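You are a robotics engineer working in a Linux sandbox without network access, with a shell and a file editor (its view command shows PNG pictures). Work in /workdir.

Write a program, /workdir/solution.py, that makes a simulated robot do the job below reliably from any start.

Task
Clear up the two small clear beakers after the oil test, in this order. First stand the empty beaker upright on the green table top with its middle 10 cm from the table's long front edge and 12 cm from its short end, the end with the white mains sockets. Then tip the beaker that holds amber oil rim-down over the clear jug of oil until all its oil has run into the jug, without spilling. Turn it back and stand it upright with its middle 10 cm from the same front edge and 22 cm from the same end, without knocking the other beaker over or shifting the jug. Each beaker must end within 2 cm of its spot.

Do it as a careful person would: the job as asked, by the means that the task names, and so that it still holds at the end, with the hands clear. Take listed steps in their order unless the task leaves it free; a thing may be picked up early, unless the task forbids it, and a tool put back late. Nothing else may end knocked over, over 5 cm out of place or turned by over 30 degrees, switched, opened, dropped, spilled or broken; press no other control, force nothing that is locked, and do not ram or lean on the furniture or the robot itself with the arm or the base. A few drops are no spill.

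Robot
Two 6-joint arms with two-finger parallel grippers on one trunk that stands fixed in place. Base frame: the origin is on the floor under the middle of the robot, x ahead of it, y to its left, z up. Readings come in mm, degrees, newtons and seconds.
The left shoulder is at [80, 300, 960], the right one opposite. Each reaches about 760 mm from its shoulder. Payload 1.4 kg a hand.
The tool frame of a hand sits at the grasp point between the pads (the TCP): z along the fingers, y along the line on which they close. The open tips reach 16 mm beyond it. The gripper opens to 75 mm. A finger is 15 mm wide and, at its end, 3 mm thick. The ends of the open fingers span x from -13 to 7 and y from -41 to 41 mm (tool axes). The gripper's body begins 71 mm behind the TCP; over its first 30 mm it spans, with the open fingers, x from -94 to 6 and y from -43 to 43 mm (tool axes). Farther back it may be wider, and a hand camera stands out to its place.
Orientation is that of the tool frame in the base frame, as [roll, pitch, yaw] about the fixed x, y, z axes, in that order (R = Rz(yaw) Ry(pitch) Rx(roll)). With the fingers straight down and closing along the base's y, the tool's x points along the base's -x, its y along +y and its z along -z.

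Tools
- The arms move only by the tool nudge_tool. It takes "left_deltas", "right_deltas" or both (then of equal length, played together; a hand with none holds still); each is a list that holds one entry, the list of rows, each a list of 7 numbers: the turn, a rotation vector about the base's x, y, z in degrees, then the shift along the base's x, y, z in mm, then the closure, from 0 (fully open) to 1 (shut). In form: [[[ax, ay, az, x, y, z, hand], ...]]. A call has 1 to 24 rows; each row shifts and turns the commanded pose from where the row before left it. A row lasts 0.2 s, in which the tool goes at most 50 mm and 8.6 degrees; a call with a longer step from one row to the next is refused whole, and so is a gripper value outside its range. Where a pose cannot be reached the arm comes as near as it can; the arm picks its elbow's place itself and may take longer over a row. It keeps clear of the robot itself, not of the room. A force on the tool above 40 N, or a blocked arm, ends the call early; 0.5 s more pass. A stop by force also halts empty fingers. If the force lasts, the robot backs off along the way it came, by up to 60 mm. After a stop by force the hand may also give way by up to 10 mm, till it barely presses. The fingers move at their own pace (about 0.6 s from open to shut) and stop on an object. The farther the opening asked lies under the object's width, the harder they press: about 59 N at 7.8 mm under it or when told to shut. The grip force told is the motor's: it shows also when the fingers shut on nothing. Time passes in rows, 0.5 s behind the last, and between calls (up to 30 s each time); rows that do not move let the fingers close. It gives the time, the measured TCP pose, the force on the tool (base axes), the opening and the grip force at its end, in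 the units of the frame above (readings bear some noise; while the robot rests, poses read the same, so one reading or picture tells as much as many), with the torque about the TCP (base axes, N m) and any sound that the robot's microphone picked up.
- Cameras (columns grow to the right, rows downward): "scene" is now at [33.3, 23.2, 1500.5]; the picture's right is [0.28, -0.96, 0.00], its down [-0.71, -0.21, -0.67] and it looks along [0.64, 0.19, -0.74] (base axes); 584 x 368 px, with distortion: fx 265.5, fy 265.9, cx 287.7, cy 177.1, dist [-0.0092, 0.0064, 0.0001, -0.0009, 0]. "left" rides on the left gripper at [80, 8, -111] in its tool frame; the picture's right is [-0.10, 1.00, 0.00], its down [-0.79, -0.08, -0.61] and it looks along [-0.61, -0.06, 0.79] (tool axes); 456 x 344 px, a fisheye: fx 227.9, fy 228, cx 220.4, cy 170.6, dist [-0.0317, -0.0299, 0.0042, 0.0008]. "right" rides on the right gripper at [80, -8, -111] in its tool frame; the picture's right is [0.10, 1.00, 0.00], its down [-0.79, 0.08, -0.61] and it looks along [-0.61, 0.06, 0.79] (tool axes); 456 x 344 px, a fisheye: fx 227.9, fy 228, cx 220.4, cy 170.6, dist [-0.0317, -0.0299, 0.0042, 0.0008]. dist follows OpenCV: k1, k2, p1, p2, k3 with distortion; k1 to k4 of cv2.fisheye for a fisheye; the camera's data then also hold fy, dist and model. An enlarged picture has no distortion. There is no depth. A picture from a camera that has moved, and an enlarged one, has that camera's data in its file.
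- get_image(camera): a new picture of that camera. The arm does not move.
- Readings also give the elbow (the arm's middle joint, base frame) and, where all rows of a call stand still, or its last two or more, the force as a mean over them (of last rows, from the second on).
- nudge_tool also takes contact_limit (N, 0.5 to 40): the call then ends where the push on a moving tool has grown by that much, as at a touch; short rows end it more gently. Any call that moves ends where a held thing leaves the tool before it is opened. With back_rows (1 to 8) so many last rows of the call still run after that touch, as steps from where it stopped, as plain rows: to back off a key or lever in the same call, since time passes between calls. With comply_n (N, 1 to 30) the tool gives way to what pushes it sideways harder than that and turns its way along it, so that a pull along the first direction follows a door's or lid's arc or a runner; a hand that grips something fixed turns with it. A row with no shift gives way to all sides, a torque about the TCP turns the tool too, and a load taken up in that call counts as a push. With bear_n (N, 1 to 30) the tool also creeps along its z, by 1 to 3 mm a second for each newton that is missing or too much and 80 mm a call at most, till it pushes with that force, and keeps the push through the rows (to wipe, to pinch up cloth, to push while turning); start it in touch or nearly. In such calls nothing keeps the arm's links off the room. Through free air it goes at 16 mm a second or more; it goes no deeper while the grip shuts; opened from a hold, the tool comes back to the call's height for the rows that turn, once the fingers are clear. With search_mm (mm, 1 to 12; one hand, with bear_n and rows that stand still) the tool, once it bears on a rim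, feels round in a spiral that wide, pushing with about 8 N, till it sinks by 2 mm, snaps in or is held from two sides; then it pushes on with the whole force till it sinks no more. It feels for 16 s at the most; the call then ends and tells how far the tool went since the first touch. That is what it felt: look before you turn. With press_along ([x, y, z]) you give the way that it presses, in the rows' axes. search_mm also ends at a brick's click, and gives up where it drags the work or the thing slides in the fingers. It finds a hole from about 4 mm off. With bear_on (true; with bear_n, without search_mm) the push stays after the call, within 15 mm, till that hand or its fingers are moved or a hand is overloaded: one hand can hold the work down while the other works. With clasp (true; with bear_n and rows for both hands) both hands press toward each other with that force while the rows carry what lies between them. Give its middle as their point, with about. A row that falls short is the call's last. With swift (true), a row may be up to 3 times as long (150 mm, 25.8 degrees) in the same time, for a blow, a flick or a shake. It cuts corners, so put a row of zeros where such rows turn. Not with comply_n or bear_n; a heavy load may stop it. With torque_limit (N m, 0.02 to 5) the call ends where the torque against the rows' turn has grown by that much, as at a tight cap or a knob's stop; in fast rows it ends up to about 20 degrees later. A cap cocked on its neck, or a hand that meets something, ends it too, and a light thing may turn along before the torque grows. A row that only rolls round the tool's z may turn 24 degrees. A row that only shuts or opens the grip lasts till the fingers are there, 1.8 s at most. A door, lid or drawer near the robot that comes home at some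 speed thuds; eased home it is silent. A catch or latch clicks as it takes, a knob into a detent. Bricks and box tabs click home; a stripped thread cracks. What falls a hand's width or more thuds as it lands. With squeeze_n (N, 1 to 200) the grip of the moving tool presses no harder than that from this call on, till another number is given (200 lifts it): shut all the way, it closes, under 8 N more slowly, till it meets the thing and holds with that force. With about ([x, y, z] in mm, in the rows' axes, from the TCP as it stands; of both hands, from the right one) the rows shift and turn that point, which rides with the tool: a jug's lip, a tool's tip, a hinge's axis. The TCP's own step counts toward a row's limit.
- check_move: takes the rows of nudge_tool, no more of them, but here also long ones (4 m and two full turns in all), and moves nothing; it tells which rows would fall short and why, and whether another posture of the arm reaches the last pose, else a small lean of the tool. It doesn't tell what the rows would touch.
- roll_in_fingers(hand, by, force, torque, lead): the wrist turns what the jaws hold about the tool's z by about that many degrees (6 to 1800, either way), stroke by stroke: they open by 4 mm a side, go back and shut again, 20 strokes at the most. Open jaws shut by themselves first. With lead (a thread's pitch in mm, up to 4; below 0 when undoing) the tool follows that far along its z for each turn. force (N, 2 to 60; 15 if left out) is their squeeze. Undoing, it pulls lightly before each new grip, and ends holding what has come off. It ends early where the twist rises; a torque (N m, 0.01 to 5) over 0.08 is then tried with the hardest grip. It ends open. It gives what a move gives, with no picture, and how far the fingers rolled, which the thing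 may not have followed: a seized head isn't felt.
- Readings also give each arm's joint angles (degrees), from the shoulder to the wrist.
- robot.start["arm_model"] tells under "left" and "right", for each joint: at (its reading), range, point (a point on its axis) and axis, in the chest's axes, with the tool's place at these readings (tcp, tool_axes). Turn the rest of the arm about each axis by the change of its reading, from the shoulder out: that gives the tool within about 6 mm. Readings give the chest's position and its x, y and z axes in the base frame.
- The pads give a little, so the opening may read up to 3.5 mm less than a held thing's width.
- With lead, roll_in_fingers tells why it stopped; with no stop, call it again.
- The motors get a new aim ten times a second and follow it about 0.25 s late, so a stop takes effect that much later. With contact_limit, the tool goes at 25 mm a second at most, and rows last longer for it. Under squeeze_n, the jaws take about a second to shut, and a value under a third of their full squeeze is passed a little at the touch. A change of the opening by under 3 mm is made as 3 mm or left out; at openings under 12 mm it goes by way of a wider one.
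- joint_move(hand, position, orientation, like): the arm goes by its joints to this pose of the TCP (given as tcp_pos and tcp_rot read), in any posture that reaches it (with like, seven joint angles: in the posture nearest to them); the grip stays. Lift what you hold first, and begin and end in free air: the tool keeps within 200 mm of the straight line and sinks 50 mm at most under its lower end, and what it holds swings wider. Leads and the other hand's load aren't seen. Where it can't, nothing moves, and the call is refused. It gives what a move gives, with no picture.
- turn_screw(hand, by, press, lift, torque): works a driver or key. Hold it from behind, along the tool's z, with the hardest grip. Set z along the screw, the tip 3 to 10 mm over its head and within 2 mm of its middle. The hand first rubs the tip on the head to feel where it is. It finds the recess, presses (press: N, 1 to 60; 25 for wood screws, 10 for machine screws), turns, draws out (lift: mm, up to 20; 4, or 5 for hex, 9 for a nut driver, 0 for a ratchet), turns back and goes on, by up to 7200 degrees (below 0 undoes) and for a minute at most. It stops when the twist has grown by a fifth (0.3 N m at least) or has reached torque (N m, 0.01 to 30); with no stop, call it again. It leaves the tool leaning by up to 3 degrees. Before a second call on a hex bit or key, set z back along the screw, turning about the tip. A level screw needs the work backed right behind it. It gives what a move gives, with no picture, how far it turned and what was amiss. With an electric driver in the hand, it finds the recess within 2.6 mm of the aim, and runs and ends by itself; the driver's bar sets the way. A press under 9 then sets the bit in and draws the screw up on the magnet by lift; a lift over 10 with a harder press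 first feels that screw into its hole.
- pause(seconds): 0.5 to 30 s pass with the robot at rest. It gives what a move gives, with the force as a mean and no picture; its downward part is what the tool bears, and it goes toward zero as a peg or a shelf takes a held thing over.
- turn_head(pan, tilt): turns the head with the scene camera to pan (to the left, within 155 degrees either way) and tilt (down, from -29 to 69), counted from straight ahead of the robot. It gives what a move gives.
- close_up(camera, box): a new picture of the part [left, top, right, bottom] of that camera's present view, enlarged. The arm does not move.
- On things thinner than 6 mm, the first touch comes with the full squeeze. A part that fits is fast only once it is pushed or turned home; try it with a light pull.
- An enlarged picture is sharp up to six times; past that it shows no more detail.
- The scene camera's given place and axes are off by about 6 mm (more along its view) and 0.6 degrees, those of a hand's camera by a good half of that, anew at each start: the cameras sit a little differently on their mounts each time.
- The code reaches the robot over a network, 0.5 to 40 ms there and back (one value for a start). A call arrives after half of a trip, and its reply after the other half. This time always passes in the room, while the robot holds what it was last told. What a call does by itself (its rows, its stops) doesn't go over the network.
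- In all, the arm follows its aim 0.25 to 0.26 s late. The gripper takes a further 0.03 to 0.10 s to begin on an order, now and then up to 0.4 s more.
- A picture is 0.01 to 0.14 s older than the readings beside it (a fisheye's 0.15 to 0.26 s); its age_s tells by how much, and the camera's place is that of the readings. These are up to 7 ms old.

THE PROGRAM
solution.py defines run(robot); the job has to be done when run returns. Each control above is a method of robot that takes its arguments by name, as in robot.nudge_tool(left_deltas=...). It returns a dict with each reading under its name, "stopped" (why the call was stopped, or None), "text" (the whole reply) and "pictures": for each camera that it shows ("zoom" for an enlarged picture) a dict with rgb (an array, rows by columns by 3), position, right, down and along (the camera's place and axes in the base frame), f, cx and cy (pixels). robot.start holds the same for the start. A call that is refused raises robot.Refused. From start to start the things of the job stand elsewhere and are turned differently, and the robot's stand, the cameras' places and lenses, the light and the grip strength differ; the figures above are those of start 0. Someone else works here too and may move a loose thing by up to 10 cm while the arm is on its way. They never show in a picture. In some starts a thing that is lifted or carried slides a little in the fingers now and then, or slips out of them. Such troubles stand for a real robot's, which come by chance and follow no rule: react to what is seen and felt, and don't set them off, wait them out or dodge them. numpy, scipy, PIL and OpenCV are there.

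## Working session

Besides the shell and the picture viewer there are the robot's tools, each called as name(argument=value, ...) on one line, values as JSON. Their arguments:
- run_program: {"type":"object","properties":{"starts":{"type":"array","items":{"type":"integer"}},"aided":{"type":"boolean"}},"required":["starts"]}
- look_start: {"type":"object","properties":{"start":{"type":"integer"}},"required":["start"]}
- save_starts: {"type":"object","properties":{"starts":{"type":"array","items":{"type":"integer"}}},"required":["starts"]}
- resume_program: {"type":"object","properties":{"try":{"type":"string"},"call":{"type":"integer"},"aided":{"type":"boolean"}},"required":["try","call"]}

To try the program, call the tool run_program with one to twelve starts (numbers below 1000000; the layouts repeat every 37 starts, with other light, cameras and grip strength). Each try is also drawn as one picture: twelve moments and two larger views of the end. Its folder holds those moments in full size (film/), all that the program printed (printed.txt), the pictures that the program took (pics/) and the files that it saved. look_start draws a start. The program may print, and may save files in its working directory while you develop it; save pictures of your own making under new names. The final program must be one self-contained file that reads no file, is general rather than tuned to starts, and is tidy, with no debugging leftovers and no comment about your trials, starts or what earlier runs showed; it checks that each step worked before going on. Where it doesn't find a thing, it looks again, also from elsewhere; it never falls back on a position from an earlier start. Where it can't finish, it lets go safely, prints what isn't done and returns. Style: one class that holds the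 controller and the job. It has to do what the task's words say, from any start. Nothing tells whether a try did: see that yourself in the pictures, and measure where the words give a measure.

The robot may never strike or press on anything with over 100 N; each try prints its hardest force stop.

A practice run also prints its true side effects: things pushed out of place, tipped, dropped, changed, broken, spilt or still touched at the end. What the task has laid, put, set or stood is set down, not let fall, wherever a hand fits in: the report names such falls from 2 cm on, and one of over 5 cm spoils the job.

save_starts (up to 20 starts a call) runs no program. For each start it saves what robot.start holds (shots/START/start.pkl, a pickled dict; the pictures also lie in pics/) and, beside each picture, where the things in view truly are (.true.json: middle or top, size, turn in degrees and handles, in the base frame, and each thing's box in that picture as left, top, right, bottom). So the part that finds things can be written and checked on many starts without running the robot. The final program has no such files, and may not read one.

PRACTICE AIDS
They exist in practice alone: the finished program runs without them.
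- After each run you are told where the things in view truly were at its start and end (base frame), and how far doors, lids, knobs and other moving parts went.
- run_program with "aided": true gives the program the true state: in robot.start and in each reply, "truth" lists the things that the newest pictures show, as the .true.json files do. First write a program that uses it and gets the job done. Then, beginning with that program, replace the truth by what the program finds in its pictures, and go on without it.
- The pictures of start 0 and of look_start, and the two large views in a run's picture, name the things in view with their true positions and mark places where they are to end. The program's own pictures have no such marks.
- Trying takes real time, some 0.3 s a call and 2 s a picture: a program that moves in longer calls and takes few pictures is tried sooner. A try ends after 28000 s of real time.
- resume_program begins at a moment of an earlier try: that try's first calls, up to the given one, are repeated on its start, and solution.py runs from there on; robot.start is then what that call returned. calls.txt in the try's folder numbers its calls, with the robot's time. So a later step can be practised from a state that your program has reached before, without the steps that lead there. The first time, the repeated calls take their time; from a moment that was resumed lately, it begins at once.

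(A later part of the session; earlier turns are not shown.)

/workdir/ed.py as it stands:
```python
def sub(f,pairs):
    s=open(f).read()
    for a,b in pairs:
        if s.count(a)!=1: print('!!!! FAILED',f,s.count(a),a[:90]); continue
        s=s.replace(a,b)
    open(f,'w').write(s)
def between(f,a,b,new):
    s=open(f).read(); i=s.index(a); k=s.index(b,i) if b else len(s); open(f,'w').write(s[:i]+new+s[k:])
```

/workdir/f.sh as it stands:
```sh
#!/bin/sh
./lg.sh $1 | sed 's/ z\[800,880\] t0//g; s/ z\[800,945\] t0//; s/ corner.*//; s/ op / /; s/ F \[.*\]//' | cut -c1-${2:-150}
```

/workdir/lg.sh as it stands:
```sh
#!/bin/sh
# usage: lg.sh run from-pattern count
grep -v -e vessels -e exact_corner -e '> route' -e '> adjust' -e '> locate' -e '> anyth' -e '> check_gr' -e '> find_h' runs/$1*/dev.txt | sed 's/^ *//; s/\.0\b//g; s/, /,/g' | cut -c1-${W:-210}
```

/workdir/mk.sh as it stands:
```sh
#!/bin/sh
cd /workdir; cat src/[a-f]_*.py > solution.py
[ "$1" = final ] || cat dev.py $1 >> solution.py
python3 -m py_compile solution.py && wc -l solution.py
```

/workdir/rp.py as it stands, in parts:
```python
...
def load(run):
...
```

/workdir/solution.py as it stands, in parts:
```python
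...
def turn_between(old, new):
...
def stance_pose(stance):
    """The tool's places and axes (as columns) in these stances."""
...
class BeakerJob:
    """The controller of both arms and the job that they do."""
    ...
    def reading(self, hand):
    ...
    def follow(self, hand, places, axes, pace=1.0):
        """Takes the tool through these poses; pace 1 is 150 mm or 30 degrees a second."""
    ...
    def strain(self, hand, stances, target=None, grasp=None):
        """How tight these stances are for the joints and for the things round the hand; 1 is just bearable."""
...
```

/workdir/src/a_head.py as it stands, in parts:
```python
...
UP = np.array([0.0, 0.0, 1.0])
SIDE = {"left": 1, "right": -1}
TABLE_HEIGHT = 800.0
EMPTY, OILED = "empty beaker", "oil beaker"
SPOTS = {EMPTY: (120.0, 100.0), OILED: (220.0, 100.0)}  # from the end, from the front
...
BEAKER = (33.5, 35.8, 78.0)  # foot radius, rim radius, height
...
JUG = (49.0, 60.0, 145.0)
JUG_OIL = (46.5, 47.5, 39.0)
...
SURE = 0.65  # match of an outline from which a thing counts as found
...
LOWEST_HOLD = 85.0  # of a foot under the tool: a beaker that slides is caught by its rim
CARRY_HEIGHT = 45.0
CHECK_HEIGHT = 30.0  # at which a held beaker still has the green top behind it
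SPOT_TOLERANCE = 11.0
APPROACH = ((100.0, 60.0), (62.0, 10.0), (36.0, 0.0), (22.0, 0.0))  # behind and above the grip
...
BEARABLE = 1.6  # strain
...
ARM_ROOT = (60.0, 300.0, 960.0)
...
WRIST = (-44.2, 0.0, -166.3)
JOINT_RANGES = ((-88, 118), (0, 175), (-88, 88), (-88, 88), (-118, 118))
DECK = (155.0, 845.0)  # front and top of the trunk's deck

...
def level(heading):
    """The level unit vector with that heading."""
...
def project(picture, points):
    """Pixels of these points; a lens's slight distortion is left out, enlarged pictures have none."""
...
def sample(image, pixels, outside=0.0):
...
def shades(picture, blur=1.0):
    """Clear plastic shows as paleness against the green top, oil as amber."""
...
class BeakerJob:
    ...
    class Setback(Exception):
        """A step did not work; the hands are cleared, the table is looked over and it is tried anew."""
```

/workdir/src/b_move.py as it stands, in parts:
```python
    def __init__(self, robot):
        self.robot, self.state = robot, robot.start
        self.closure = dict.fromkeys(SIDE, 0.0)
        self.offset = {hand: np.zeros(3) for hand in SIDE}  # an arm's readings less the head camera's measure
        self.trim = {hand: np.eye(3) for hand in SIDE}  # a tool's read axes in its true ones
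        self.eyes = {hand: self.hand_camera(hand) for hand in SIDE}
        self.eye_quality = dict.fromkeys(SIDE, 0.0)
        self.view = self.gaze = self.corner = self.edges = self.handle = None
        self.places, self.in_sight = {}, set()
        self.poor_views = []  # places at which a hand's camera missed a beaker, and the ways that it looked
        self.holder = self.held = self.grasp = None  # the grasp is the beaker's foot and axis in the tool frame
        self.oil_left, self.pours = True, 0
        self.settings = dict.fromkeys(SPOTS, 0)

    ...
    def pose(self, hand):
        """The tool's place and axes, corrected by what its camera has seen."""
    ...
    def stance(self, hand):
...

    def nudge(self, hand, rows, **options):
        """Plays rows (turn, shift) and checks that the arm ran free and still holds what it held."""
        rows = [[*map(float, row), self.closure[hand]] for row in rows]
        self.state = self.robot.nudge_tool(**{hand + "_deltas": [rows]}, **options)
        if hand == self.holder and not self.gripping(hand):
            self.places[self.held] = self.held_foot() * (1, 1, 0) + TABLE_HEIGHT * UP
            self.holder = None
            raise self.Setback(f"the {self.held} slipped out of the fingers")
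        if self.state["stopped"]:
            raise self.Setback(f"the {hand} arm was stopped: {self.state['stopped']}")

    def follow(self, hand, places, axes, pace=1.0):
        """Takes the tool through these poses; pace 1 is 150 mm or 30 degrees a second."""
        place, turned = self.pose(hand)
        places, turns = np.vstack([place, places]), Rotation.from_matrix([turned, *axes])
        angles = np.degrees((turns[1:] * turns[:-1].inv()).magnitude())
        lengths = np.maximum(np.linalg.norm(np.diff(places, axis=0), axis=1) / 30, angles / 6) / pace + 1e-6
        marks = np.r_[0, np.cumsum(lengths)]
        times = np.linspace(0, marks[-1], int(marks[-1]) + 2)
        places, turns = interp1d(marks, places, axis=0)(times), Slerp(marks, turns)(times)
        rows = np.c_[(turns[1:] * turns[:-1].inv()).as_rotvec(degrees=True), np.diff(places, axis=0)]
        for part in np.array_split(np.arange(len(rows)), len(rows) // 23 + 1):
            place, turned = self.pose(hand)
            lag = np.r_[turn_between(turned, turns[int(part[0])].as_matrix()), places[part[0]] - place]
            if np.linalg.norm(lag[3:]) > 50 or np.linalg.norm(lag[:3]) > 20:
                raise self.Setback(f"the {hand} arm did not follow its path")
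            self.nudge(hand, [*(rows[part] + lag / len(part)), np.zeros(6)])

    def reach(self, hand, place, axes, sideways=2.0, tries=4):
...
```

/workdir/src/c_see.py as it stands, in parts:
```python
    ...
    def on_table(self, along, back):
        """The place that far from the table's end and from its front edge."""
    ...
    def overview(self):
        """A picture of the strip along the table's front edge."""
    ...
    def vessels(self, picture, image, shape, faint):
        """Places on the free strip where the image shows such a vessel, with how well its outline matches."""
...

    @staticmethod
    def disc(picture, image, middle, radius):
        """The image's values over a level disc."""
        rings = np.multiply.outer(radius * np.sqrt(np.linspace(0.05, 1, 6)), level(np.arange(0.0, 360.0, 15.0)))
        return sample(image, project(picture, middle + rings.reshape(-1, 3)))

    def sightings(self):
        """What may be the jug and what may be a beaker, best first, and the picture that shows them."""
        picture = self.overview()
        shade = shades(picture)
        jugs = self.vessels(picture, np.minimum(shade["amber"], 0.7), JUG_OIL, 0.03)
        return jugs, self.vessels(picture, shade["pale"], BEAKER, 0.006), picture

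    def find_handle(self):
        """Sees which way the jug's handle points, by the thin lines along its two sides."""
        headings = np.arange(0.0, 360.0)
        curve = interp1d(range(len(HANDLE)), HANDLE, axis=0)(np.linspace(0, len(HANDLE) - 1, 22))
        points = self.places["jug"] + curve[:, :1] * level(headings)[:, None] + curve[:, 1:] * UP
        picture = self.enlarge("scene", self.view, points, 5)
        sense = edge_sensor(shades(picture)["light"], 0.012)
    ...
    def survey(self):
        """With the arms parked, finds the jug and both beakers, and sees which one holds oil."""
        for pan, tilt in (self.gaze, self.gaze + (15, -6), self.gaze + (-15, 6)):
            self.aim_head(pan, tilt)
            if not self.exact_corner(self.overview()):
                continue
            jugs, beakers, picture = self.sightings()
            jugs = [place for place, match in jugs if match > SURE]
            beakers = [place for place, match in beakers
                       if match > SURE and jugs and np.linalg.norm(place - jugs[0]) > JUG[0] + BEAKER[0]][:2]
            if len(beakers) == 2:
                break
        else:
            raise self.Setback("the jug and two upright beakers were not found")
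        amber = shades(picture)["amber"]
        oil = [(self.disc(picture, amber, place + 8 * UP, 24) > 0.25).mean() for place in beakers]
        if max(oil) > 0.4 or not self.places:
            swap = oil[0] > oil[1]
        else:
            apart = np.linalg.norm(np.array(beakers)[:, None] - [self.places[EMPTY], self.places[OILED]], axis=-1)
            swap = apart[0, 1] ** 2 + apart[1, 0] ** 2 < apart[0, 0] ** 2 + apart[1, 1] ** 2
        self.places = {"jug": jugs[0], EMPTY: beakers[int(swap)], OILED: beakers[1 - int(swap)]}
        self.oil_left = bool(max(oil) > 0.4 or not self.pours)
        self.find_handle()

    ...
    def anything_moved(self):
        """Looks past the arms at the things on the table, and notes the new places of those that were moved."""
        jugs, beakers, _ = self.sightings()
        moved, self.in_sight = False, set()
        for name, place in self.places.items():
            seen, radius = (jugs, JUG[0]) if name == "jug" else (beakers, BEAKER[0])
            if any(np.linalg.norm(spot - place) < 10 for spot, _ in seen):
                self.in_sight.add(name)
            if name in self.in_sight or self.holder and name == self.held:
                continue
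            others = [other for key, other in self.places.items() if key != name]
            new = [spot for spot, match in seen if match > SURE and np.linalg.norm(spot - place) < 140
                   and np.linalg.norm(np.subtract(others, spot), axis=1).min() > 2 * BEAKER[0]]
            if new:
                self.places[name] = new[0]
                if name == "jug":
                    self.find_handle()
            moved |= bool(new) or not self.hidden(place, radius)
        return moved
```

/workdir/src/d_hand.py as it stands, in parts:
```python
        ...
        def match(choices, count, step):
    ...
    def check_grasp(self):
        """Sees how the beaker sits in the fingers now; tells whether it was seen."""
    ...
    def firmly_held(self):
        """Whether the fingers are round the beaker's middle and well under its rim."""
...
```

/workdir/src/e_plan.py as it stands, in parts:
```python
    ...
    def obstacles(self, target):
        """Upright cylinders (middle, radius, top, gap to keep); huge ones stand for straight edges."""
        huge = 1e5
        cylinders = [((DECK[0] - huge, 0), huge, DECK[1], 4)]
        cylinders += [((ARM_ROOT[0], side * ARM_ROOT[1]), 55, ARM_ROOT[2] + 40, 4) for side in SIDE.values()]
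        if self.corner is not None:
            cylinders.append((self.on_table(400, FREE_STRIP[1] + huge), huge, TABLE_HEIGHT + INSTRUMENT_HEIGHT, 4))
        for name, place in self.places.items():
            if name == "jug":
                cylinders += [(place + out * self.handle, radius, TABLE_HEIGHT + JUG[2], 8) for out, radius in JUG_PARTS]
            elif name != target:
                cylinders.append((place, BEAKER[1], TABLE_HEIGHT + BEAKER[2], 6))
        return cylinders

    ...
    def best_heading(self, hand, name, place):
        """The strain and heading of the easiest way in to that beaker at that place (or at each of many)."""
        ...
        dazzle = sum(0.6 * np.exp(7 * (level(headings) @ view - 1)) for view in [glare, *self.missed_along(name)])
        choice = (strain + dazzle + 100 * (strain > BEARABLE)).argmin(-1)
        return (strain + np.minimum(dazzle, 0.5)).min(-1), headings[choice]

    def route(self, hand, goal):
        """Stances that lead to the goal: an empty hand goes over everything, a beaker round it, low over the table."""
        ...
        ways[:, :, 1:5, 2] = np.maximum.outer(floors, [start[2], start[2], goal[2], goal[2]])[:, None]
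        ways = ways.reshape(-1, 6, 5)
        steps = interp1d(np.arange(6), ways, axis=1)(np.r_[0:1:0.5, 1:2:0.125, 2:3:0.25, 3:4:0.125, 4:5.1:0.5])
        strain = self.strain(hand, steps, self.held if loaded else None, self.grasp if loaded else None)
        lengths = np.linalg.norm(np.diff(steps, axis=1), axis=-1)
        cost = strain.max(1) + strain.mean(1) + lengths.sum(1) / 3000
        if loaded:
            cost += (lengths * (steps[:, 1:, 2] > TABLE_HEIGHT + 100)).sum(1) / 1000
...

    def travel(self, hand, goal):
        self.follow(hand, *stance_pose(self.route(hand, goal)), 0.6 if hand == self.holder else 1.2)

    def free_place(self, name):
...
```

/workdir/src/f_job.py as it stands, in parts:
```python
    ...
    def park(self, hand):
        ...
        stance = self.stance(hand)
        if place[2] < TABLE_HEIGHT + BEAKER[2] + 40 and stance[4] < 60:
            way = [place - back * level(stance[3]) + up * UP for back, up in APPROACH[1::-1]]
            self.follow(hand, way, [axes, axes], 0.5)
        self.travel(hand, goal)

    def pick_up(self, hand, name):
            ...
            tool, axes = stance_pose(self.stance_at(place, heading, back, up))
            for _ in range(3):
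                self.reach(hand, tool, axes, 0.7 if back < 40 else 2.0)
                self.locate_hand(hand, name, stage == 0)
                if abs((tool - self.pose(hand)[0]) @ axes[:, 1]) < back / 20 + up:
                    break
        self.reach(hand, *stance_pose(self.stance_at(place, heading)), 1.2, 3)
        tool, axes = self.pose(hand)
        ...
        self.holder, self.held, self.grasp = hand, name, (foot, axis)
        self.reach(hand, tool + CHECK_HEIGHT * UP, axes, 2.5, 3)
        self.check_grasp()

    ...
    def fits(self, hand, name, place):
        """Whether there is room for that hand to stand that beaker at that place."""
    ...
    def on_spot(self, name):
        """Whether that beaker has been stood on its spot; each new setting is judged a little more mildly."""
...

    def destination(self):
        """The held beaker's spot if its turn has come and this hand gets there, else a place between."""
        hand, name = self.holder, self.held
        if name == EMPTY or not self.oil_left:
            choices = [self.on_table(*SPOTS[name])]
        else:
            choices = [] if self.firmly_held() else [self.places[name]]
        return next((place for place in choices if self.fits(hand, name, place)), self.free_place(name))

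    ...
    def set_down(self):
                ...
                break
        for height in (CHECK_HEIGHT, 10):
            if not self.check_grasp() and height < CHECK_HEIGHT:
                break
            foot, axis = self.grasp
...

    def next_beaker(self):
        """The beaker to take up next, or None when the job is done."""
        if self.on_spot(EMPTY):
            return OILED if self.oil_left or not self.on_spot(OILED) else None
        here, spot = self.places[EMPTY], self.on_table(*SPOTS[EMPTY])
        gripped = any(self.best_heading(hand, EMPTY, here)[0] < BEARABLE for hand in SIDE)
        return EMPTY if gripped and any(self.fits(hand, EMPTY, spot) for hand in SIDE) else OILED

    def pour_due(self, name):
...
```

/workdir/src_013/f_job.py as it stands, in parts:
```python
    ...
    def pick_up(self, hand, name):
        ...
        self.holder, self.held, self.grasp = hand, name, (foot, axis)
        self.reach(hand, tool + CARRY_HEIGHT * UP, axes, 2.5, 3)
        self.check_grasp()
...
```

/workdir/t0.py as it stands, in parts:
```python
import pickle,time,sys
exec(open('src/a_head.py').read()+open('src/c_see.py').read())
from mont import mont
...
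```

```bash
cd /workdir; cat > t20.py <<'E'
import re,glob,sys,numpy as np,pickle
np.set_printoptions(precision=1,suppress=True,linewidth=220)
rows=[]
for f in sorted(glob.glob(f'runs/{sys.argv[1]}*/dev.txt')):
    cmd={}; ctx=[]; out=[]; reset=False
    for l in open(f):
        s=l.strip()
        if s.startswith('> '): ctx=s.split()[1]
        if s.startswith('!!') and 'measured' in s: reset=True
        m=re.match(r'\. (\w) (\d+) (\[.*?\]) -> (\[.*?\]) op ([\d.]+)',s)
        if m:
            h,n,d,p,op=m.groups(); d=np.array(eval(d)); p=np.array(eval(p))
            if h not in cmd or reset: cmd[h]=p.copy(); reset=False
            else: cmd[h]=cmd[h]+d
            e=p-cmd[h]
            if 60<float(op)<73: 
                k='H' if np.hypot(*d[:2])>40 and abs(d[2])<30 else 'u' if d[2]>15 else 'd' if d[2]<-15 else 'g' if not d.any() else ''
                if k: out.append(f'{k}{e[2]:.0f}')
    print(f[5:17],' '.join(out))
E
python3 t20.py 017; ./f.sh 014_start84 170 | grep -n -B8 -A3 RAISE | head -60
```

```text
017_start100 
017_start101 g7 u-11 u-14 H-3 d6 g4 u-8 u-6 H-3 d2 u5 d-6 u-4 d4 d3 d-2
017_start102 g4 u-12 u-11 H-4 d2 d0 g1 u-7 d3 d-1 g7 u-10 u-13 u-13 u0 H3 d2 d1 g8 u-13 u-11 u-2 d3 u5 d-5 u4 d3 H5 d11 d10
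017_start62/ g6 u-6 H0 d5
017_start90/ g6 u-12 u-13 H-2 d5 d5 g4 u-7 u-2 d4 u4 d-5 u1 d5 d1 H4 d0 g11 u-16 u-17
017_start94/ g5 u-5 H-5 d3 d3 g5 u-12 u-15 H-2 u-3 d2 u1 d-5 u4 d6 H4 d2 d7 u11 g7 u-15 u-14 d6 d7
017_start95/ g8 u-11 u-12 H5 d8 d8 g5 u-6 u-3 H-1 d3 u-1 u2 d-4 u4 d4 d5 d1 d7 g6 u-13 u-11 d1 d3 g-164 u-170 H-168 d-164 d-162
017_start96/ g5 u-17 u-16 H4 d8 d7 g1 u-8 u-5 H-3 d1 u-1 u2 d-8 u-6 d2 d1 d6
017_start97/ g7 u-15 u-13 H-1 d4 d5 g0 u-12 u-2 d-0 u0 u3 d-10 u-6 d-7 g4 u-12 u-15 H1 d0 d4
017_start98/ g12 u-11 u-11 H-9 d2 g9 u-16 u-17 u-2 d-1 d1 u2 u4 d-8 u-4 d8 d6 d7 d7
20-< route [199.8,-561.5,1037.6,-60,50.3] [355.3,-210.3,1037.6,-22.5,40.1] [355.3,-210.3,1010,-22.5,40.1] [410.8,-59,1010,15,30] [410.8,-59,913,15,30]
21-. r 21 [211,502.5,-124.6] -> [412.6,-57.2,921] 75.10 t 15.30
22-# 6 scene G[433,-26] S[481,103] O[517,273]
23-< anything_moved False j[495.7,277.4][685.1,123.2] e[507.4,-33.1][374.4,134.9] o[473.5,105][512.8,101]
24-# 7 right G[428,-25] S[481,103] O[517,273]
25-< adjust_eye None [78.5,-7.5,-108.8]0.96 0.1s
26-. r 2 [-1.8,-1.8,-8] -> [410.1,-58.4,911.1] 75.10 t 16.90
27-# 8 right G[428,-25] S[481,103] O[517,273]
28:RAISE Setback("the hand's camera does not show the empty beaker where it should be")
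29:RAISE Setback("the hand's camera does not show the empty beaker where it should be")
30-> park right
31-. r 10 [-96.6,-25.8,60] -> [310,-86.6,961.7] 75.10 t 20.50
32-< route [310,-86.6,1010,15.7,31.1] [305,-373.3,1010,-52.2,40.5] [305,-373.3,1040,-52.2,40.5] [200,-560,1040,-60,50] [200,-560,1040,-60,50]
--
49-# 14 right G[393,-36] S[481,103] O[517,273]
50-< adjust_eye None [78.5,-7.5,-108.8]0.96 0.1s
51-. r 2 [-1.3,-4.1,-6.1] -> [296.9,9.4,912.9] 75.10 t 33.10
52-# 15 right G[393,-36] S[481,103] O[517,273]
53-< locate_hand None [-10,19.6,4.7] trim [-2.6,-2.2,4.5] 1.0s
54-. r 6 [24.2,3.9,-45.2] -> [306.2,12.6,894.3] 75.10 t 35.30
55-. r 4 [14.9,0.7,-26.6] -> [306.2,12.5,894.4] 75.10 t 36.00
56-. r 2 [0,0,45] -> [306.1,8.5,928.8] 75.10 t 37.00
57:RAISE Setback('the right hand has come down on something')
58-> park right
59-< route [316.1,-11.1,1010,-24.8,30.7] [308.1,-235.5,1010,-12.4,40.3] [308.1,-235.5,1040,-12.4,40.3] [200,-560,1040,-60,50] [200,-560,1040,-60,50]
60-. r 20 [-116.1,-548.9,115.9] -> [188.1,-540.2,1050.3] 75.10 t 41.50
```

```bash
cd /workdir; cp solution.py sol_017.py; cat src/[a-f]_*.py > solution.py; cat >> solution.py <<'E'

import pickle
def run(robot):
    j=BeakerJob(robot); h='right'
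    j.follow(h,*stance_pose([[400,-250,1050,0,30]]))
    P,R=j.reading(h); rng=np.random.default_rng(0); out=[]
    for k in range(260):
        while True:
            st=np.array([rng.uniform(240,420),rng.uniform(-420,200),rng.choice([853,863,913,960]),rng.uniform(-100,100),30])
            if j.strain(h,st)<2.5: break
        top=st.copy(); top[2]=1010
        ps,As=stance_pose([[400,-250,1050,0,30],top,st]); ps[0]=P; As[0]=R
        rows=[[*map(float,turn_between(As[i],As[i+1])),*map(float,ps[i+1]-ps[i]),0.] for i in range(2)]
        r=robot.check_move(right_deltas=[rows])
        out.append((st,float(j.strain(h,st)),float(j.strain(h,top)),{a:b for a,b in r.items() if a not in('pictures','truth')}))
    pickle.dump(out,open('probe.pkl','wb'))
E
```

```text
(no output)
```

run_program(starts=[0], aided=true)

```text
start 0: the program ran to its end; ended at 4 s after 261 calls; force stops 0; side effects: none; picture: runs/018_start0/film.png
truly, at the start (base frame, mm): graduated beaker middle [519.0, 4.0, 840.0], turned -49.0 degrees; green table top top [500.0, 50.0, 800.0], turned -90.0 degrees; spray beaker middle [447.0, 114.0, 840.0], turned 157.0 degrees; oil jug middle [510.0, 357.0, 872.0], turned -61.0 degrees; tare key middle [688.0, -146.0, 842.0], slid to -0.0 (shut 0.0, open 2.0); parts scale middle [772.0, -100.0, 829.0], turned -90.0 degrees; socket latch button middle [750.0, 285.0, 883.0], slid to -0.0 (shut 0.0, open 4.0)
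truly, at the end (base frame, mm): graduated beaker middle [519.0, 4.0, 840.0], turned -49.0 degrees; green table top top [500.0, 50.0, 800.0], turned -90.0 degrees; spray beaker middle [447.0, 114.0, 840.0], turned 157.0 degrees; oil jug middle [510.0, 357.0, 872.0], turned -61.0 degrees; tare key middle [688.0, -146.0, 842.0], slid to -0.0 (shut 0.0, open 2.0); socket latch button middle [750.0, 285.0, 883.0], slid to -0.0 (shut 0.0, open 4.0)
truly, parts that move: tare key slides from 0 (shut) to 2 (open) mm: -0 at the start, -0 to -0 on the way, -0 at the end; socket latch button slides from 0 (shut) to 4 (open) mm: -0 at the start, -0 to -0 on the way, -0 at the end
```

```bash
cd /workdir; python3 - <<'E'
import pickle,numpy as np,re,collections
np.set_printoptions(precision=0,suppress=True,linewidth=220)
o=pickle.load(open('runs/018_start0/probe.pkl','rb'))
print(o[0][3])
C=collections.Counter(re.sub(r'-?[\d.]+','N',x[3]['text'])[:260] for x in o)
for k,v in C.most_common(8): print(v,k)
E
```

```text
{'stopped': None, 'text': 'every row is in reach', 'every row is in reach': ''}
230 every row is in reach
13 right hand would fall short: row N (row N: joint N at its end (N is at the shoulder); short by N mm and N degrees; another posture of the arm reaches the last pose)
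7 right hand would fall short: row N (row N: the arm would meet the robot's body; short by N mm and N degrees; no clear posture reaches the last pose from here; it does with the tool turned by [N, N, N] degrees about the base axes)
4 right hand would fall short: row N, N (row N: joint N at its end (N is at the shoulder); short by N mm and N degrees; no clear posture reaches the last pose from here; it does with the tool turned by [N, N, N] degrees about the base axes)
3 right hand would fall short: row N, N (row N: joint N at its end (N is at the shoulder); short by N mm and N degrees; another posture of the arm reaches the last pose)
2 right hand would fall short: row N, N (row N: the arm would meet the robot's body; short by N mm and N degrees; no clear posture reaches the last pose from here; it does with the tool turned by [N, N, N] degrees about the base axes)
1 right hand would fall short: row N (row N: the arm would meet the robot's body; short by N mm and N degrees; another posture of the arm reaches the last pose)
```

```bash
cd /workdir; python3 - <<'E'
from t2 import *
np.set_printoptions(precision=0)
o=pickle.load(open('runs/018_start0/probe.pkl','rb'))
j=BeakerJob(Rb)
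import re
for st,s,st2,r in o:
    if 'short' in r['text']:
        P,R=stance_pose(st); w=P+R@WRIST
        print(st,f'{s:.1f} {st2:.1f} wrist',w,r['text'][28:125])
print('ok ones near')
for st,s,st2,r in o:
    if 'short' not in r['text']:
        P,R=stance_pose(st); w=P+R@WRIST
        if w[0]<165: print(st,f'{s:.1f}',w,end=' | ')
E
```

```text
[304. -66. 960. -36.  30.] 0.4 3.8 wrist [ 205.    5. 1081.]  row 1 (row 1: joint 4 at its end (1 is at the shoulder); short by 10.0 mm and 2.0 degrees; anoth
[ 407. -379.  960.   68.   30.] 0.7 6.6 wrist [ 362. -492. 1081.]  row 1 (row 1: joint 4 at its end (1 is at the shoulder); short by 6.0 mm and 3.0 degrees; anothe
[ 252. -207.  853.   93.   30.] 0.5 3.2 wrist [ 259. -328.  974.]  row 1 (row 1: joint 4 at its end (1 is at the shoulder); short by 3.0 mm and 2.0 degrees; anothe
[ 263. -374.  960.  -86.   30.] 0.3 2.1 wrist [ 254. -253. 1081.]  row 1 (row 1: joint 4 at its end (1 is at the shoulder); short by 4.0 mm and 2.0 degrees; anothe
[272.  -2. 913. -27.  30.] 0.5 9.7 wrist [ 163.   55. 1034.]  row 1 (row 1: joint 4 at its end (1 is at the shoulder); short by 23.0 mm and 2.0 degrees; anoth
[ 345. -125.  853.  -49.   30.] 0.5 5.3 wrist [265. -33. 974.]  row 1 (row 1: joint 4 at its end (1 is at the shoulder); short by 9.0 mm and 3.0 degrees; anothe
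[ 253. -409.  853.  -62.   30.] 1.4 0.0 wrist [ 195. -301.  974.]  row 2 (row 2: the arm would meet the robot's body; short by 32.0 mm and 0.0 degrees; no clear po
[281.  11. 863.  39.  30.] 1.9 0.0 wrist [187. -66. 984.]  row 2 (row 2: the arm would meet the robot's body; short by 26.0 mm and 0.0 degrees; no clear po
[ 286. -323.  863.   69.   30.] 2.4 8.3 wrist [ 242. -437.  984.]  row 1, 2 (row 1: joint 4 at its end (1 is at the shoulder); short by 10.0 mm and 4.0 degrees; no
[ 274. -347.  960.    1.   30.] 0.4 0.4 wrist [ 153. -350. 1081.]  row 2 (row 2: the arm would meet the robot's body; short by 17.0 mm and 0.0 degrees; another pos
[317. -33. 863. -25.  30.] 0.4 0.1 wrist [206.  17. 984.]  row 2 (row 2: the arm would meet the robot's body; short by 14.0 mm and 0.0 degrees; no clear po
[ 400. -373.  853.  -98.   30.] 2.4 30.3 wrist [ 417. -252.  974.]  row 1, 2 (row 1: joint 4 at its end (1 is at the shoulder); short by 14.0 mm and 12.0 degrees; n
[316. 177. 853.  -8.  30.] 1.5 12.5 wrist [195. 194. 974.]  row 1, 2 (row 1: joint 4 at its end (1 is at the shoulder); short by 20.0 mm and 1.0 degrees; no
[ 326. -327.  853.  -83.   30.] 1.0 4.4 wrist [ 310. -207.  974.]  row 1 (row 1: joint 4 at its end (1 is at the shoulder); short by 6.0 mm and 5.0 degrees; anothe
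[ 268. -280.  960.   -9.   30.] 0.8 0.8 wrist [ 147. -260. 1081.]  row 1, 2 (row 1: the arm would meet the robot's body; short by 6.0 mm and 0.0 degrees; no clear 
[313. 119. 863. -12.  30.] 1.5 0.7 wrist [194. 145. 984.]  row 2 (row 2: the arm would meet the robot's body; short by 26.0 mm and 0.0 degrees; no clear po
[399. -63. 853. -50.  30.] 0.5 54.7 wrist [320.  30. 974.]  row 1, 2 (row 1: joint 4 at its end (1 is at the shoulder); short by 22.0 mm and 6.0 degrees; an
[314. 134. 863.   7.  30.] 1.8 0.0 wrist [193. 120. 984.]  row 2 (row 2: the arm would meet the robot's body; short by 26.0 mm and 0.0 degrees; no clear po
[ 271. -181.  960.  -42.   30.] 0.5 2.4 wrist [ 180.  -99. 1081.]  row 1 (row 1: joint 4 at its end (1 is at the shoulder); short by 5.0 mm and 1.0 degrees; anothe
[414. -20. 913. -41.  30.] 0.1 14.9 wrist [ 322.   59. 1034.]  row 1 (row 1: joint 4 at its end (1 is at the shoulder); short by 16.0 mm and 3.0 degrees; anoth
[304. -68. 853.  25.  30.] 1.3 0.0 wrist [ 194. -120.  974.]  row 2 (row 2: the arm would meet the robot's body; short by 36.0 mm and 0.0 degrees; no clear po
[341. 111. 913. -23.  30.] 0.8 117.1 wrist [ 229.  160. 1034.]  row 1, 2 (row 1: joint 4 at its end (1 is at the shoulder); short by 35.0 mm and 3.0 degrees; an
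[ 272. -122.  913.  -38.   30.] 1.3 5.8 wrist [ 177.  -46. 1034.]  row 1 (row 1: joint 4 at its end (1 is at the shoulder); short by 14.0 mm and 3.0 degrees; anoth
[307.  11. 853. -37.  30.] 2.3 147.6 wrist [210.  84. 974.]  row 1, 2 (row 1: joint 4 at its end (1 is at the shoulder); short by 46.0 mm and 6.0 degrees; no
[335. -16. 913. -41.  30.] 1.6 95.7 wrist [ 244.   64. 1034.]  row 1, 2 (row 1: joint 4 at its end (1 is at the shoulder); short by 38.0 mm and 6.0 degrees; an
[395.  51. 960. -30.  30.] 1.1 79.9 wrist [ 290.  113. 1081.]  row 1 (row 1: joint 4 at its end (1 is at the shoulder); short by 18.0 mm and 2.0 degrees; anoth
[359. -68. 960. -40.  30.] 0.2 2.1 wrist [ 266.   11. 1081.]  row 1 (row 1: joint 4 at its end (1 is at the shoulder); short by 3.0 mm and 1.0 degrees; anothe
[ 267. -343.  853.  -52.   30.] 1.0 0.0 wrist [ 193. -246.  974.]  row 2 (row 2: the arm would meet the robot's body; short by 33.0 mm and 0.0 degrees; no clear po
[ 311. -187.  863.  -53.   30.] 0.9 4.3 wrist [238. -90. 984.]  row 1 (row 1: joint 4 at its end (1 is at the shoulder); short by 7.0 mm and 3.0 degrees; anothe
[ 243. -334.  960.  -34.   30.] 0.8 0.7 wrist [ 141. -267. 1081.]  row 1, 2 (row 1: the arm would meet the robot's body; short by 10.0 mm and 2.0 degrees; no clear
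ok ones near
[262.  -4. 913.  23.  30.] 0.0 [ 150.  -52. 1034.] | [264.  27. 913.   5.  30.] 0.0 [ 143.   17. 1034.] | [256. 189. 913.  14.  30.] 0.0 [ 138.  159. 1034.] | [241.  59. 913.  18.  30.] 0.0 [ 125.   21. 1034.] | [ 255. -220.  960.   -5.   30.] 0.1 [ 134. -208. 1081.] | [285.  80. 960. -10.  30.] 0.0 [ 164.  101. 1081.] | [253.   4. 960.  28.  30.] 0.0 [ 146.  -54. 1081.] | [ 243. -318.  960.   22.   30.] 0.3 [ 130. -363. 1081.] | [251. -82. 960.  40.  30.] 0.0 [ 158. -161. 1081.] | 
```

```bash
cd /workdir; python3 - <<'E'
from t2 import *
np.set_printoptions(precision=0)
o=pickle.load(open('runs/018_start0/probe.pkl','rb'))
res=[]
for st,s,st2,r in o:
    P,R=stance_pose(st); c=P+R@(88,0,-120)
    if 'joint' in r['text']: continue
    if c[2]<870 and c[0]<215: res.append((c[0],f"{c} {'BAD' if 'short' in r['text'] else 'ok'}"))
    elif c[2]>870 and np.hypot(c[0]-60,c[1]+300)<120: print('root',c,round(np.hypot(c[0]-60,c[1]+300)),'short' in r['text'])
print(*[x[1] for x in sorted(res)],sep='\n')
E
```

```text
root [ 168. -284.  944.] 109 False
root [ 157. -327.  897.] 101 False
root [ 127. -350.  944.] 83 True
root [ 108. -206.  944.] 106 False
root [ 122. -256.  944.] 76 True
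root [ 106. -373.  944.] 86 False
root [ 151. -265.  897.] 97 False
root [ 119. -252.  944.] 76 True
[167. -82. 847.] BAD
[167. 117. 847.] BAD
[168. 151. 847.] BAD
[ 171. -131.  837.] BAD
[ 177. -225.  837.] BAD
[ 179. -193.  837.] ok
[ 180. -258.  847.] ok
[ 182. -519.  847.] ok
[182.  28. 847.] BAD
[ 183. -279.  837.] BAD
[ 185. -245.  837.] ok
[ 186. -157.  837.] ok
[ 193. -159.  837.] ok
[ 194. -382.  847.] ok
[194. -87. 837.] ok
[ 195. -217.  847.] ok
[ 196. -214.  837.] ok
[ 200. -244.  847.] ok
[ 201. -430.  837.] ok
[ 202. -462.  837.] ok
[ 204. -260.  837.] ok
[207. -89. 847.] ok
[ 209. -347.  847.] ok
[210.  34. 837.] ok
[ 210. -292.  847.] ok
```

```bash
cd /workdir; cp -r src src_017; python3 - <<'E'
from ed import *
sub('src/a_head.py',[
("""CARRY_HEIGHT = 45.0
CHECK_HEIGHT = 30.0  # at which a held beaker still has the green top behind it
""","""CARRY_HEIGHT = 26.0  # low enough for the hand's camera to see a held beaker against the green top
"""),
("DECK = (155.0, 845.0)  # front and top of the trunk's deck","DECK = (170.0, 860.0)  # front and top of the room that the arms leave round the trunk's deck"),
])
sub('src/b_move.py',[
("""        self.trim = {hand: np.eye(3) for hand in SIDE}  # a tool's read axes in its true ones
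""","""        self.trim = {hand: np.eye(3) for hand in SIDE}  # a tool's read axes in its true ones
        self.lead = {hand: np.zeros(3) for hand in SIDE}  # how far a tool's command lies beyond its reading
"""),
("""        rows = [[*map(float, row), self.closure[hand]] for row in rows]
        self.state = self.robot.nudge_tool(**{hand + "_deltas": [rows]}, **options)
""","""        aim = self.reading(hand)[0] + self.lead[hand] + np.sum(rows, axis=0)[3:]
        rows = [[*map(float, row), self.closure[hand]] for row in rows]
        self.state = self.robot.nudge_tool(**{hand + "_deltas": [rows]})
        cut_short = self.state["stopped"] or "short" in self.state["text"]
        self.lead[hand] = np.zeros(3) if cut_short else aim - self.reading(hand)[0]
"""),
("def nudge(self, hand, rows, **options):","def nudge(self, hand, rows):"),
('''    def follow(self, hand, places, axes, pace=1.0):
        """Takes the tool through these poses; pace 1 is 150 mm or 30 degrees a second."""
''','''    def follow(self, hand, places, axes, pace=1.0, slack=False):
        """Takes the tool through these poses; pace 1 is 150 mm or 30 degrees a second.

        With slack, the push that friction took up is let off first, so that the tool does not run wide.
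        """
'''),
("len(rows) // 23 + 1","len(rows) // 22 + 1"),
("""            self.nudge(hand, [*(rows[part] + lag / len(part)), np.zeros(6)])
""","""            let_off = [np.r_[0, 0, 0, np.clip(lag[3:] - self.lead[hand], -25, 25)]] if slack else []
            lag[3:] *= not slack
            self.nudge(hand, [*let_off, *(rows[part] + lag / len(part)), np.zeros(6)])
"""),
])
sub('src/c_see.py',[
('''    @staticmethod
    def disc(picture, image, middle, radius):
        """The image's values over a level disc."""
        rings = np.multiply.outer(radius * np.sqrt(np.linspace(0.05, 1, 6)), level(np.arange(0.0, 360.0, 15.0)))
        return sample(image, project(picture, middle + rings.reshape(-1, 3)))

    def sightings(self):
        """What may be the jug and what may be a beaker, best first, and the picture that shows them."""
        picture = self.overview()
        shade = shades(picture)
        jugs = self.vessels(picture, np.minimum(shade["amber"], 0.7), JUG_OIL, 0.03)
        return jugs, self.vessels(picture, shade["pale"], BEAKER, 0.006), picture
''','''    def sightings(self):
        """What may be the jug (place, match) and what a beaker (place, match, share of amber), best first."""
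        picture = self.overview()
        shade = shades(picture)
        jugs = self.vessels(picture, np.minimum(shade["amber"], 0.7), JUG_OIL, 0.03)
        floor = 8 * UP + np.multiply.outer(24 * np.sqrt(np.linspace(0.05, 1, 6)), level(np.arange(0.0, 360.0, 15.0)))
        beakers = []
        for place, match in self.vessels(picture, shade["pale"], BEAKER, 0.006):
            oil = (sample(shade["amber"], project(picture, place + floor)) > 0.25).mean()
            if not jugs or jugs[0][1] < SURE or np.linalg.norm(place - jugs[0][0]) > JUG[0] + BEAKER[0] - 4:
                beakers.append((place, match + 0.15 * oil, oil))
        return jugs, sorted(beakers, key=lambda beaker: -beaker[1])
'''),
('''            jugs, beakers, picture = self.sightings()
            jugs = [place for place, match in jugs if match > SURE]
            beakers = [place for place, match in beakers
                       if match > SURE and jugs and np.linalg.norm(place - jugs[0]) > JUG[0] + BEAKER[0]][:2]
            if len(beakers) == 2:
                break
''','''            jugs, beakers = ([seen for seen in kind if seen[1] > SURE] for kind in self.sightings())
            if jugs and len(beakers) > 1:
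                break
'''),
('''        amber = shades(picture)["amber"]
        oil = [(self.disc(picture, amber, place + 8 * UP, 24) > 0.25).mean() for place in beakers]
''','''        beakers, _, oil = zip(*beakers[:2])
'''),
('{"jug": jugs[0], EMPTY','{"jug": jugs[0][0], EMPTY'),
("jugs, beakers, _ = self.sightings()","jugs, beakers = self.sightings()"),
("< 10 for spot, _ in seen)","< 10 for spot, *_ in seen)"),
("new = [spot for spot, match in seen if","new = [spot for spot, match, *_ in seen if"),
])
sub('src/e_plan.py',[
("55, ARM_ROOT[2] + 40, 4)","72, ARM_ROOT[2] + 40, 4)"),
("""        choice = (strain + dazzle + 100 * (strain > BEARABLE)).argmin(-1)
        return (strain + np.minimum(dazzle, 0.5)).min(-1), headings[choice]
""","""        choice = (strain + dazzle + 100 * (strain > BEARABLE)).argmin(-1)
        return (strain + np.clip((BEARABLE - strain) / 2, 0, np.minimum(dazzle, 0.5))).min(-1), headings[choice]
"""),
("""        ways = ways.reshape(-1, 6, 5)
""","""        ways = ways.reshape(-1, 6, 5)
        if not loaded:  # steeper fingers spare the wrist when the hand is high and near
            steeper = np.zeros((4, 1, 6, 5))
            steeper[:, 0, [1, 4], 4] = list(itertools.product((0, 20), repeat=2))
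            ways = (ways + steeper).reshape(-1, 6, 5)
"""),
("""        cost = strain.max(1) + strain.mean(1)""","""        cost = strain[:, 1:-1].max(1) + strain.mean(1)"""),
("""        self.follow(hand, *stance_pose(self.route(hand, goal)), 0.6 if hand == self.holder else 1.2)
""","""        for _ in range(3):
            self.follow(hand, *stance_pose(self.route(hand, goal)), 0.6 if hand == self.holder else 1.2, slack=True)
            if np.linalg.norm(self.pose(hand)[0] - goal[:3]) < 45:
                return
        raise self.Setback(f"the {hand} hand did not get where it should")
"""),
])
sub('src/f_job.py',[
("""        if place[2] < TABLE_HEIGHT + BEAKER[2] + 40 and stance[4] < 60:
""","""        if place[2] < TABLE_HEIGHT + BEAKER[2] + 20 and stance[4] < 60:
"""),
("tool + CHECK_HEIGHT * UP, axes, 2.5, 3","tool + CARRY_HEIGHT * UP, axes, 2.5, 3"),
("""        for height in (CHECK_HEIGHT, 10):
            if not self.check_grasp() and height < CHECK_HEIGHT:
""","""        for height in (CARRY_HEIGHT - 4, 10):
            if not self.check_grasp() and height == 10:
"""),
])
E
sed -i 's/if r.get(.stopped.) or .sound. in r.get(.text.,..): say(.!!.,r.get(.stopped.),\[l for l in r\[.text.\].split(.\\n.) if .sound. in l\])/if r.get("stopped") or "sound" in r.get("text","") or "short" in r.get("text",""): say("!!",r.get("stopped"),str([l for l in r["text"].split("\\n") if "sound" in l or "short" in l]))/' dev.py; grep -n '"!!"' dev.py; grep -rn -i "short" runs/017_start95/calls.txt | head
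```

```text
28:            if r.get("stopped") or "sound" in r.get("text","") or "short" in r.get("text",""): say("!!",r.get("stopped"),str([l for l in r["text"].split("\n") if "sound" in l or "short" in l]))
```

```bash
cd /workdir; python3 - <<'E'
from ed import *
sub('src/f_job.py',[
("""            way = [place - back * level(stance[3]) + up * UP for back, up in APPROACH[1::-1]]
""","""            near = min(np.linalg.norm((place - other)[:2]) for other in self.places.values())
            way = [place - max(back - near, 0) * level(stance[3]) + up * UP for back, up in APPROACH[1::-1]]
"""),
("if place[2] < TABLE_HEIGHT + BEAKER[2] + 20 and stance[4] < 60:","if self.places and place[2] < TABLE_HEIGHT + BEAKER[2] + 20 and stance[4] < 60:"),
('''    def destination(self):
        """The held beaker's spot if its turn has come and this hand gets there, else a place between."""
        hand, name = self.holder, self.held
        if name == EMPTY or not self.oil_left:
            choices = [self.on_table(*SPOTS[name])]
        else:
            choices = [] if self.firmly_held() else [self.places[name]]
''','''    def grip_strain(self, name):
        return min(self.best_heading(hand, name, self.places[name])[0] for hand in SIDE)

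    def hems_in(self):
        """Whether the empty beaker, once on its spot, would make the other one hard to take up."""
        if self.on_spot(OILED) and not self.oil_left:
            return False
        here = self.places.pop(EMPTY)
        alone = self.grip_strain(OILED)
        self.places[EMPTY] = self.on_table(*SPOTS[EMPTY])
        beside, self.places[EMPTY] = self.grip_strain(OILED), here
        return beside > max(0.85 * BEARABLE, alone + 0.2)

    def destination(self):
        """The held beaker's spot if its turn has come and this hand gets there, else a place between."""
        hand, name = self.holder, self.held
        if name == EMPTY:
            choices = [] if self.hems_in() else [self.on_table(*SPOTS[name])]
        elif self.oil_left:
            choices = [] if self.firmly_held() else [self.places[name]]
        else:
            choices = [self.on_table(*SPOTS[name])]
'''),
('''        if self.on_spot(EMPTY):
            return OILED if self.oil_left or not self.on_spot(OILED) else None
        here, spot = self.places[EMPTY], self.on_table(*SPOTS[EMPTY])
        gripped = any(self.best_heading(hand, EMPTY, here)[0] < BEARABLE for hand in SIDE)
        return EMPTY if gripped and any(self.fits(hand, EMPTY, spot) for hand in SIDE) else OILED
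''','''        if not self.on_spot(EMPTY):
            room = any(self.fits(hand, EMPTY, self.on_table(*SPOTS[EMPTY])) for hand in SIDE)
            order = (EMPTY, OILED) if room and not self.hems_in() else (OILED, EMPTY)
        elif self.oil_left or not self.on_spot(OILED):
            order = OILED, EMPTY
        else:
            return None
        return next((name for name in order if self.grip_strain(name) < BEARABLE), order[0])
'''),
])
E
python3 t3.py | cut -c1-200
```

```text
 0 | r:e 0.0@-60 >[120 100] 0.0@-110 | l:o 0.0@-140 pour 1.9/135 >[220 100] 0.1@-170
 1 | r:e 0.0@-75 >[120 100] 0.0@-120 | l:o 0.0@-75 pour 1.8/135 >[220 100] 0.1@-160
 2 | r:e 0.0@-65 >[120 100] 0.0@-110 | l:o 0.0@-100 pour 1.8/135 >[220 100] 0.1@-165
 3 | l:e 0.0@-80 >[120 100] 0.0@-90 | l:o 0.1@-65 pour 5.3/120 >[220 100] 0.2@-140
 4 | r:e 0.0@-85 >[120 100] 0.0@-110 | l:o 0.0@-75 pour 1.8/135 >[220 100] 0.1@-170
 5 | r:e 0.0@-90 >[120 100] 0.0@-110 | l:o 0.0@-70 pour 1.8/135 >[220 100] 0.1@-170
 6 | r:e 0.0@-65 >[120 100] 0.0@-115 | l:o 0.2@-45 pour 1.8/135 >[220 100] 0.1@-165
 7 | r:e 0.0@-90 >[120 100] 0.0@-110 | l:o 0.0@-105 pour 1.8/135 >[220 100] 0.1@-155
 8 | l:e 0.0@-85 >[120 100] 0.0@-85 | l:o 0.1@-75 pour 2.8/125 >[220 100] 0.3@-95
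 9 | r:e 0.0@-105 >[120 100] 0.0@-110 | l:o 0.1@-60 pour 1.8/135 >[220 100] 0.1@-165
10 | r:e 0.0@-75 >[120 100] 0.0@-120 | l:o 0.0@-90 pour 1.9/135 >[220 100] 0.1@-160
11 | r:e 0.0@-100 >[120 100] 0.0@-120 | l:o 0.0@-75 pour 1.8/135 >[220 100] 0.1@-160
12 | r:e 0.0@-85 >[120 100] 0.0@-110 | l:o 0.2@-45 pour 1.8/135 >[220 100] 0.1@-170
13 | r:e 0.0@-85 >[120 100] 0.0@-70 | l:o 0.1@-95 pour 1.8/135 >[220 100] 0.2@-100
14 | r:e 0.0@-60 >[120 100] 0.0@-115 | l:o 0.0@-80 pour 1.8/135 >[220 100] 0.1@-165
15 | r:e 0.0@-65 >[120 100] 0.0@-80 | l:o 0.0@-95 pour 2.2/135 >[220 100] 0.1@-155
16 | r:e 0.0@-65 >[120 100] 0.0@-110 | l:o 0.0@-70 pour 1.8/135 >[220 100] 0.1@-170
17 | r:e 0.2@-45 >[120 100] 0.0@-95 | l:o 0.0@-115 pour 1.8/135 >[220 100] 0.1@-150
18 | l:e 0.0@-90 >[120 100] 0.0@-130 | l:o 0.1@-60 pour 1.8/135 >[220 100] 0.1@-170
19 | r:e 0.0@-105 >[120 100] 0.2@-75 | l:o 0.2@-130 pour 1.9/135 >[220 100] 0.2@-95
20 | r:e 0.1@-60 >[120 100] 0.1@-115 | l:o 0.0@-140 pour 1.8/135 >[220 100] 0.1@-155
21 | l:e 0.0@-105 >[120 100] 0.0@-130 | l:o 0.1@-65 pour 1.8/135 >[220 100] 0.1@-165
22 | r:e 0.0@-85 >[120 100] 0.0@-110 | l:o 0.0@-70 pour 1.8/135 >[220 100] 0.1@-170
23 | r:e 0.1@-75 >[120 100] 0.0@-110 | l:o 0.0@-75 pour 1.8/135 >[220 100] 0.1@-170
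24 | r:e 0.1@-75 >[120 100] 0.0@-95 | l:o 0.0@-80 pour 1.8/135 >[220 100] 0.1@-155
25 | r:e 0.1@-60 >[120 100] 0.3@-45 | l:o 0.5@-105 pour 1.8/135 >[220 100] 0.3@-95
26 | r:e 0.0@-100 >[120 100] 0.0@-120 | l:o 0.0@-125 pour 1.8/135 >[220 100] 0.1@-155
27 | r:e 0.0@-90 >[120 100] 0.0@-115 | l:o 0.1@-60 pour 1.8/135 >[220 100] 0.1@-165
28 | r:e 0.0@-70 >[120 100] 0.0@-120 | l:o 0.0@-95 pour 1.8/135 >[220 100] 0.1@-160
29 | r:e 0.0@-70 >[120 100] 0.0@-130 | l:o 0.0@-110 pour 1.8/135 >[220 100] 0.1@-170
30 | l:e 0.1@-65 >[120 100] 0.0@-110 | l:o 0.0@-70 pour 3.6/125 >[220 100] 0.2@-145
31 | r:e 0.0@-80 >[120 100] 0.0@-110 | l:o 0.0@-100 pour 1.8/135 >[220 100] 0.1@-165
32 | l:e 0.0@-70 >[120 100] 0.0@-110 | l:o 0.0@-65 pour 11.1/115 >[220 100] 0.2@-145
33 | r:e 0.1@-100 >[120 100] 0.0@-125 | l:o 0.0@-135 pour 1.8/135 >[220 100] 0.1@-170
34 | r:e 0.0@-80 >[120 100] 0.0@-95 | l:o 0.0@-70 pour 1.9/135 >[490  70] 0.0@-90 | r:o 0.0@-85 >[220 100] 0.1@-140
35 | r:e 0.1@-60 >[120 100] 0.0@-110 | l:o 0.0@-75 pour 1.8/135 >[220 100] 0.1@-165
36 | l:e 0.0@-95 >[120 100] 0.0@-130 | l:o 0.0@-70 pour 1.8/135 >[220 100] 0.1@-155
```

```bash
cd /workdir; python3 - <<'E'
from ed import *
sub('src/f_job.py',[("            order = OILED, EMPTY\n","            order = (OILED, EMPTY) if self.hems_in() else (OILED,)\n")])
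E
./mk.sh
```

```text
1060 solution.py
```

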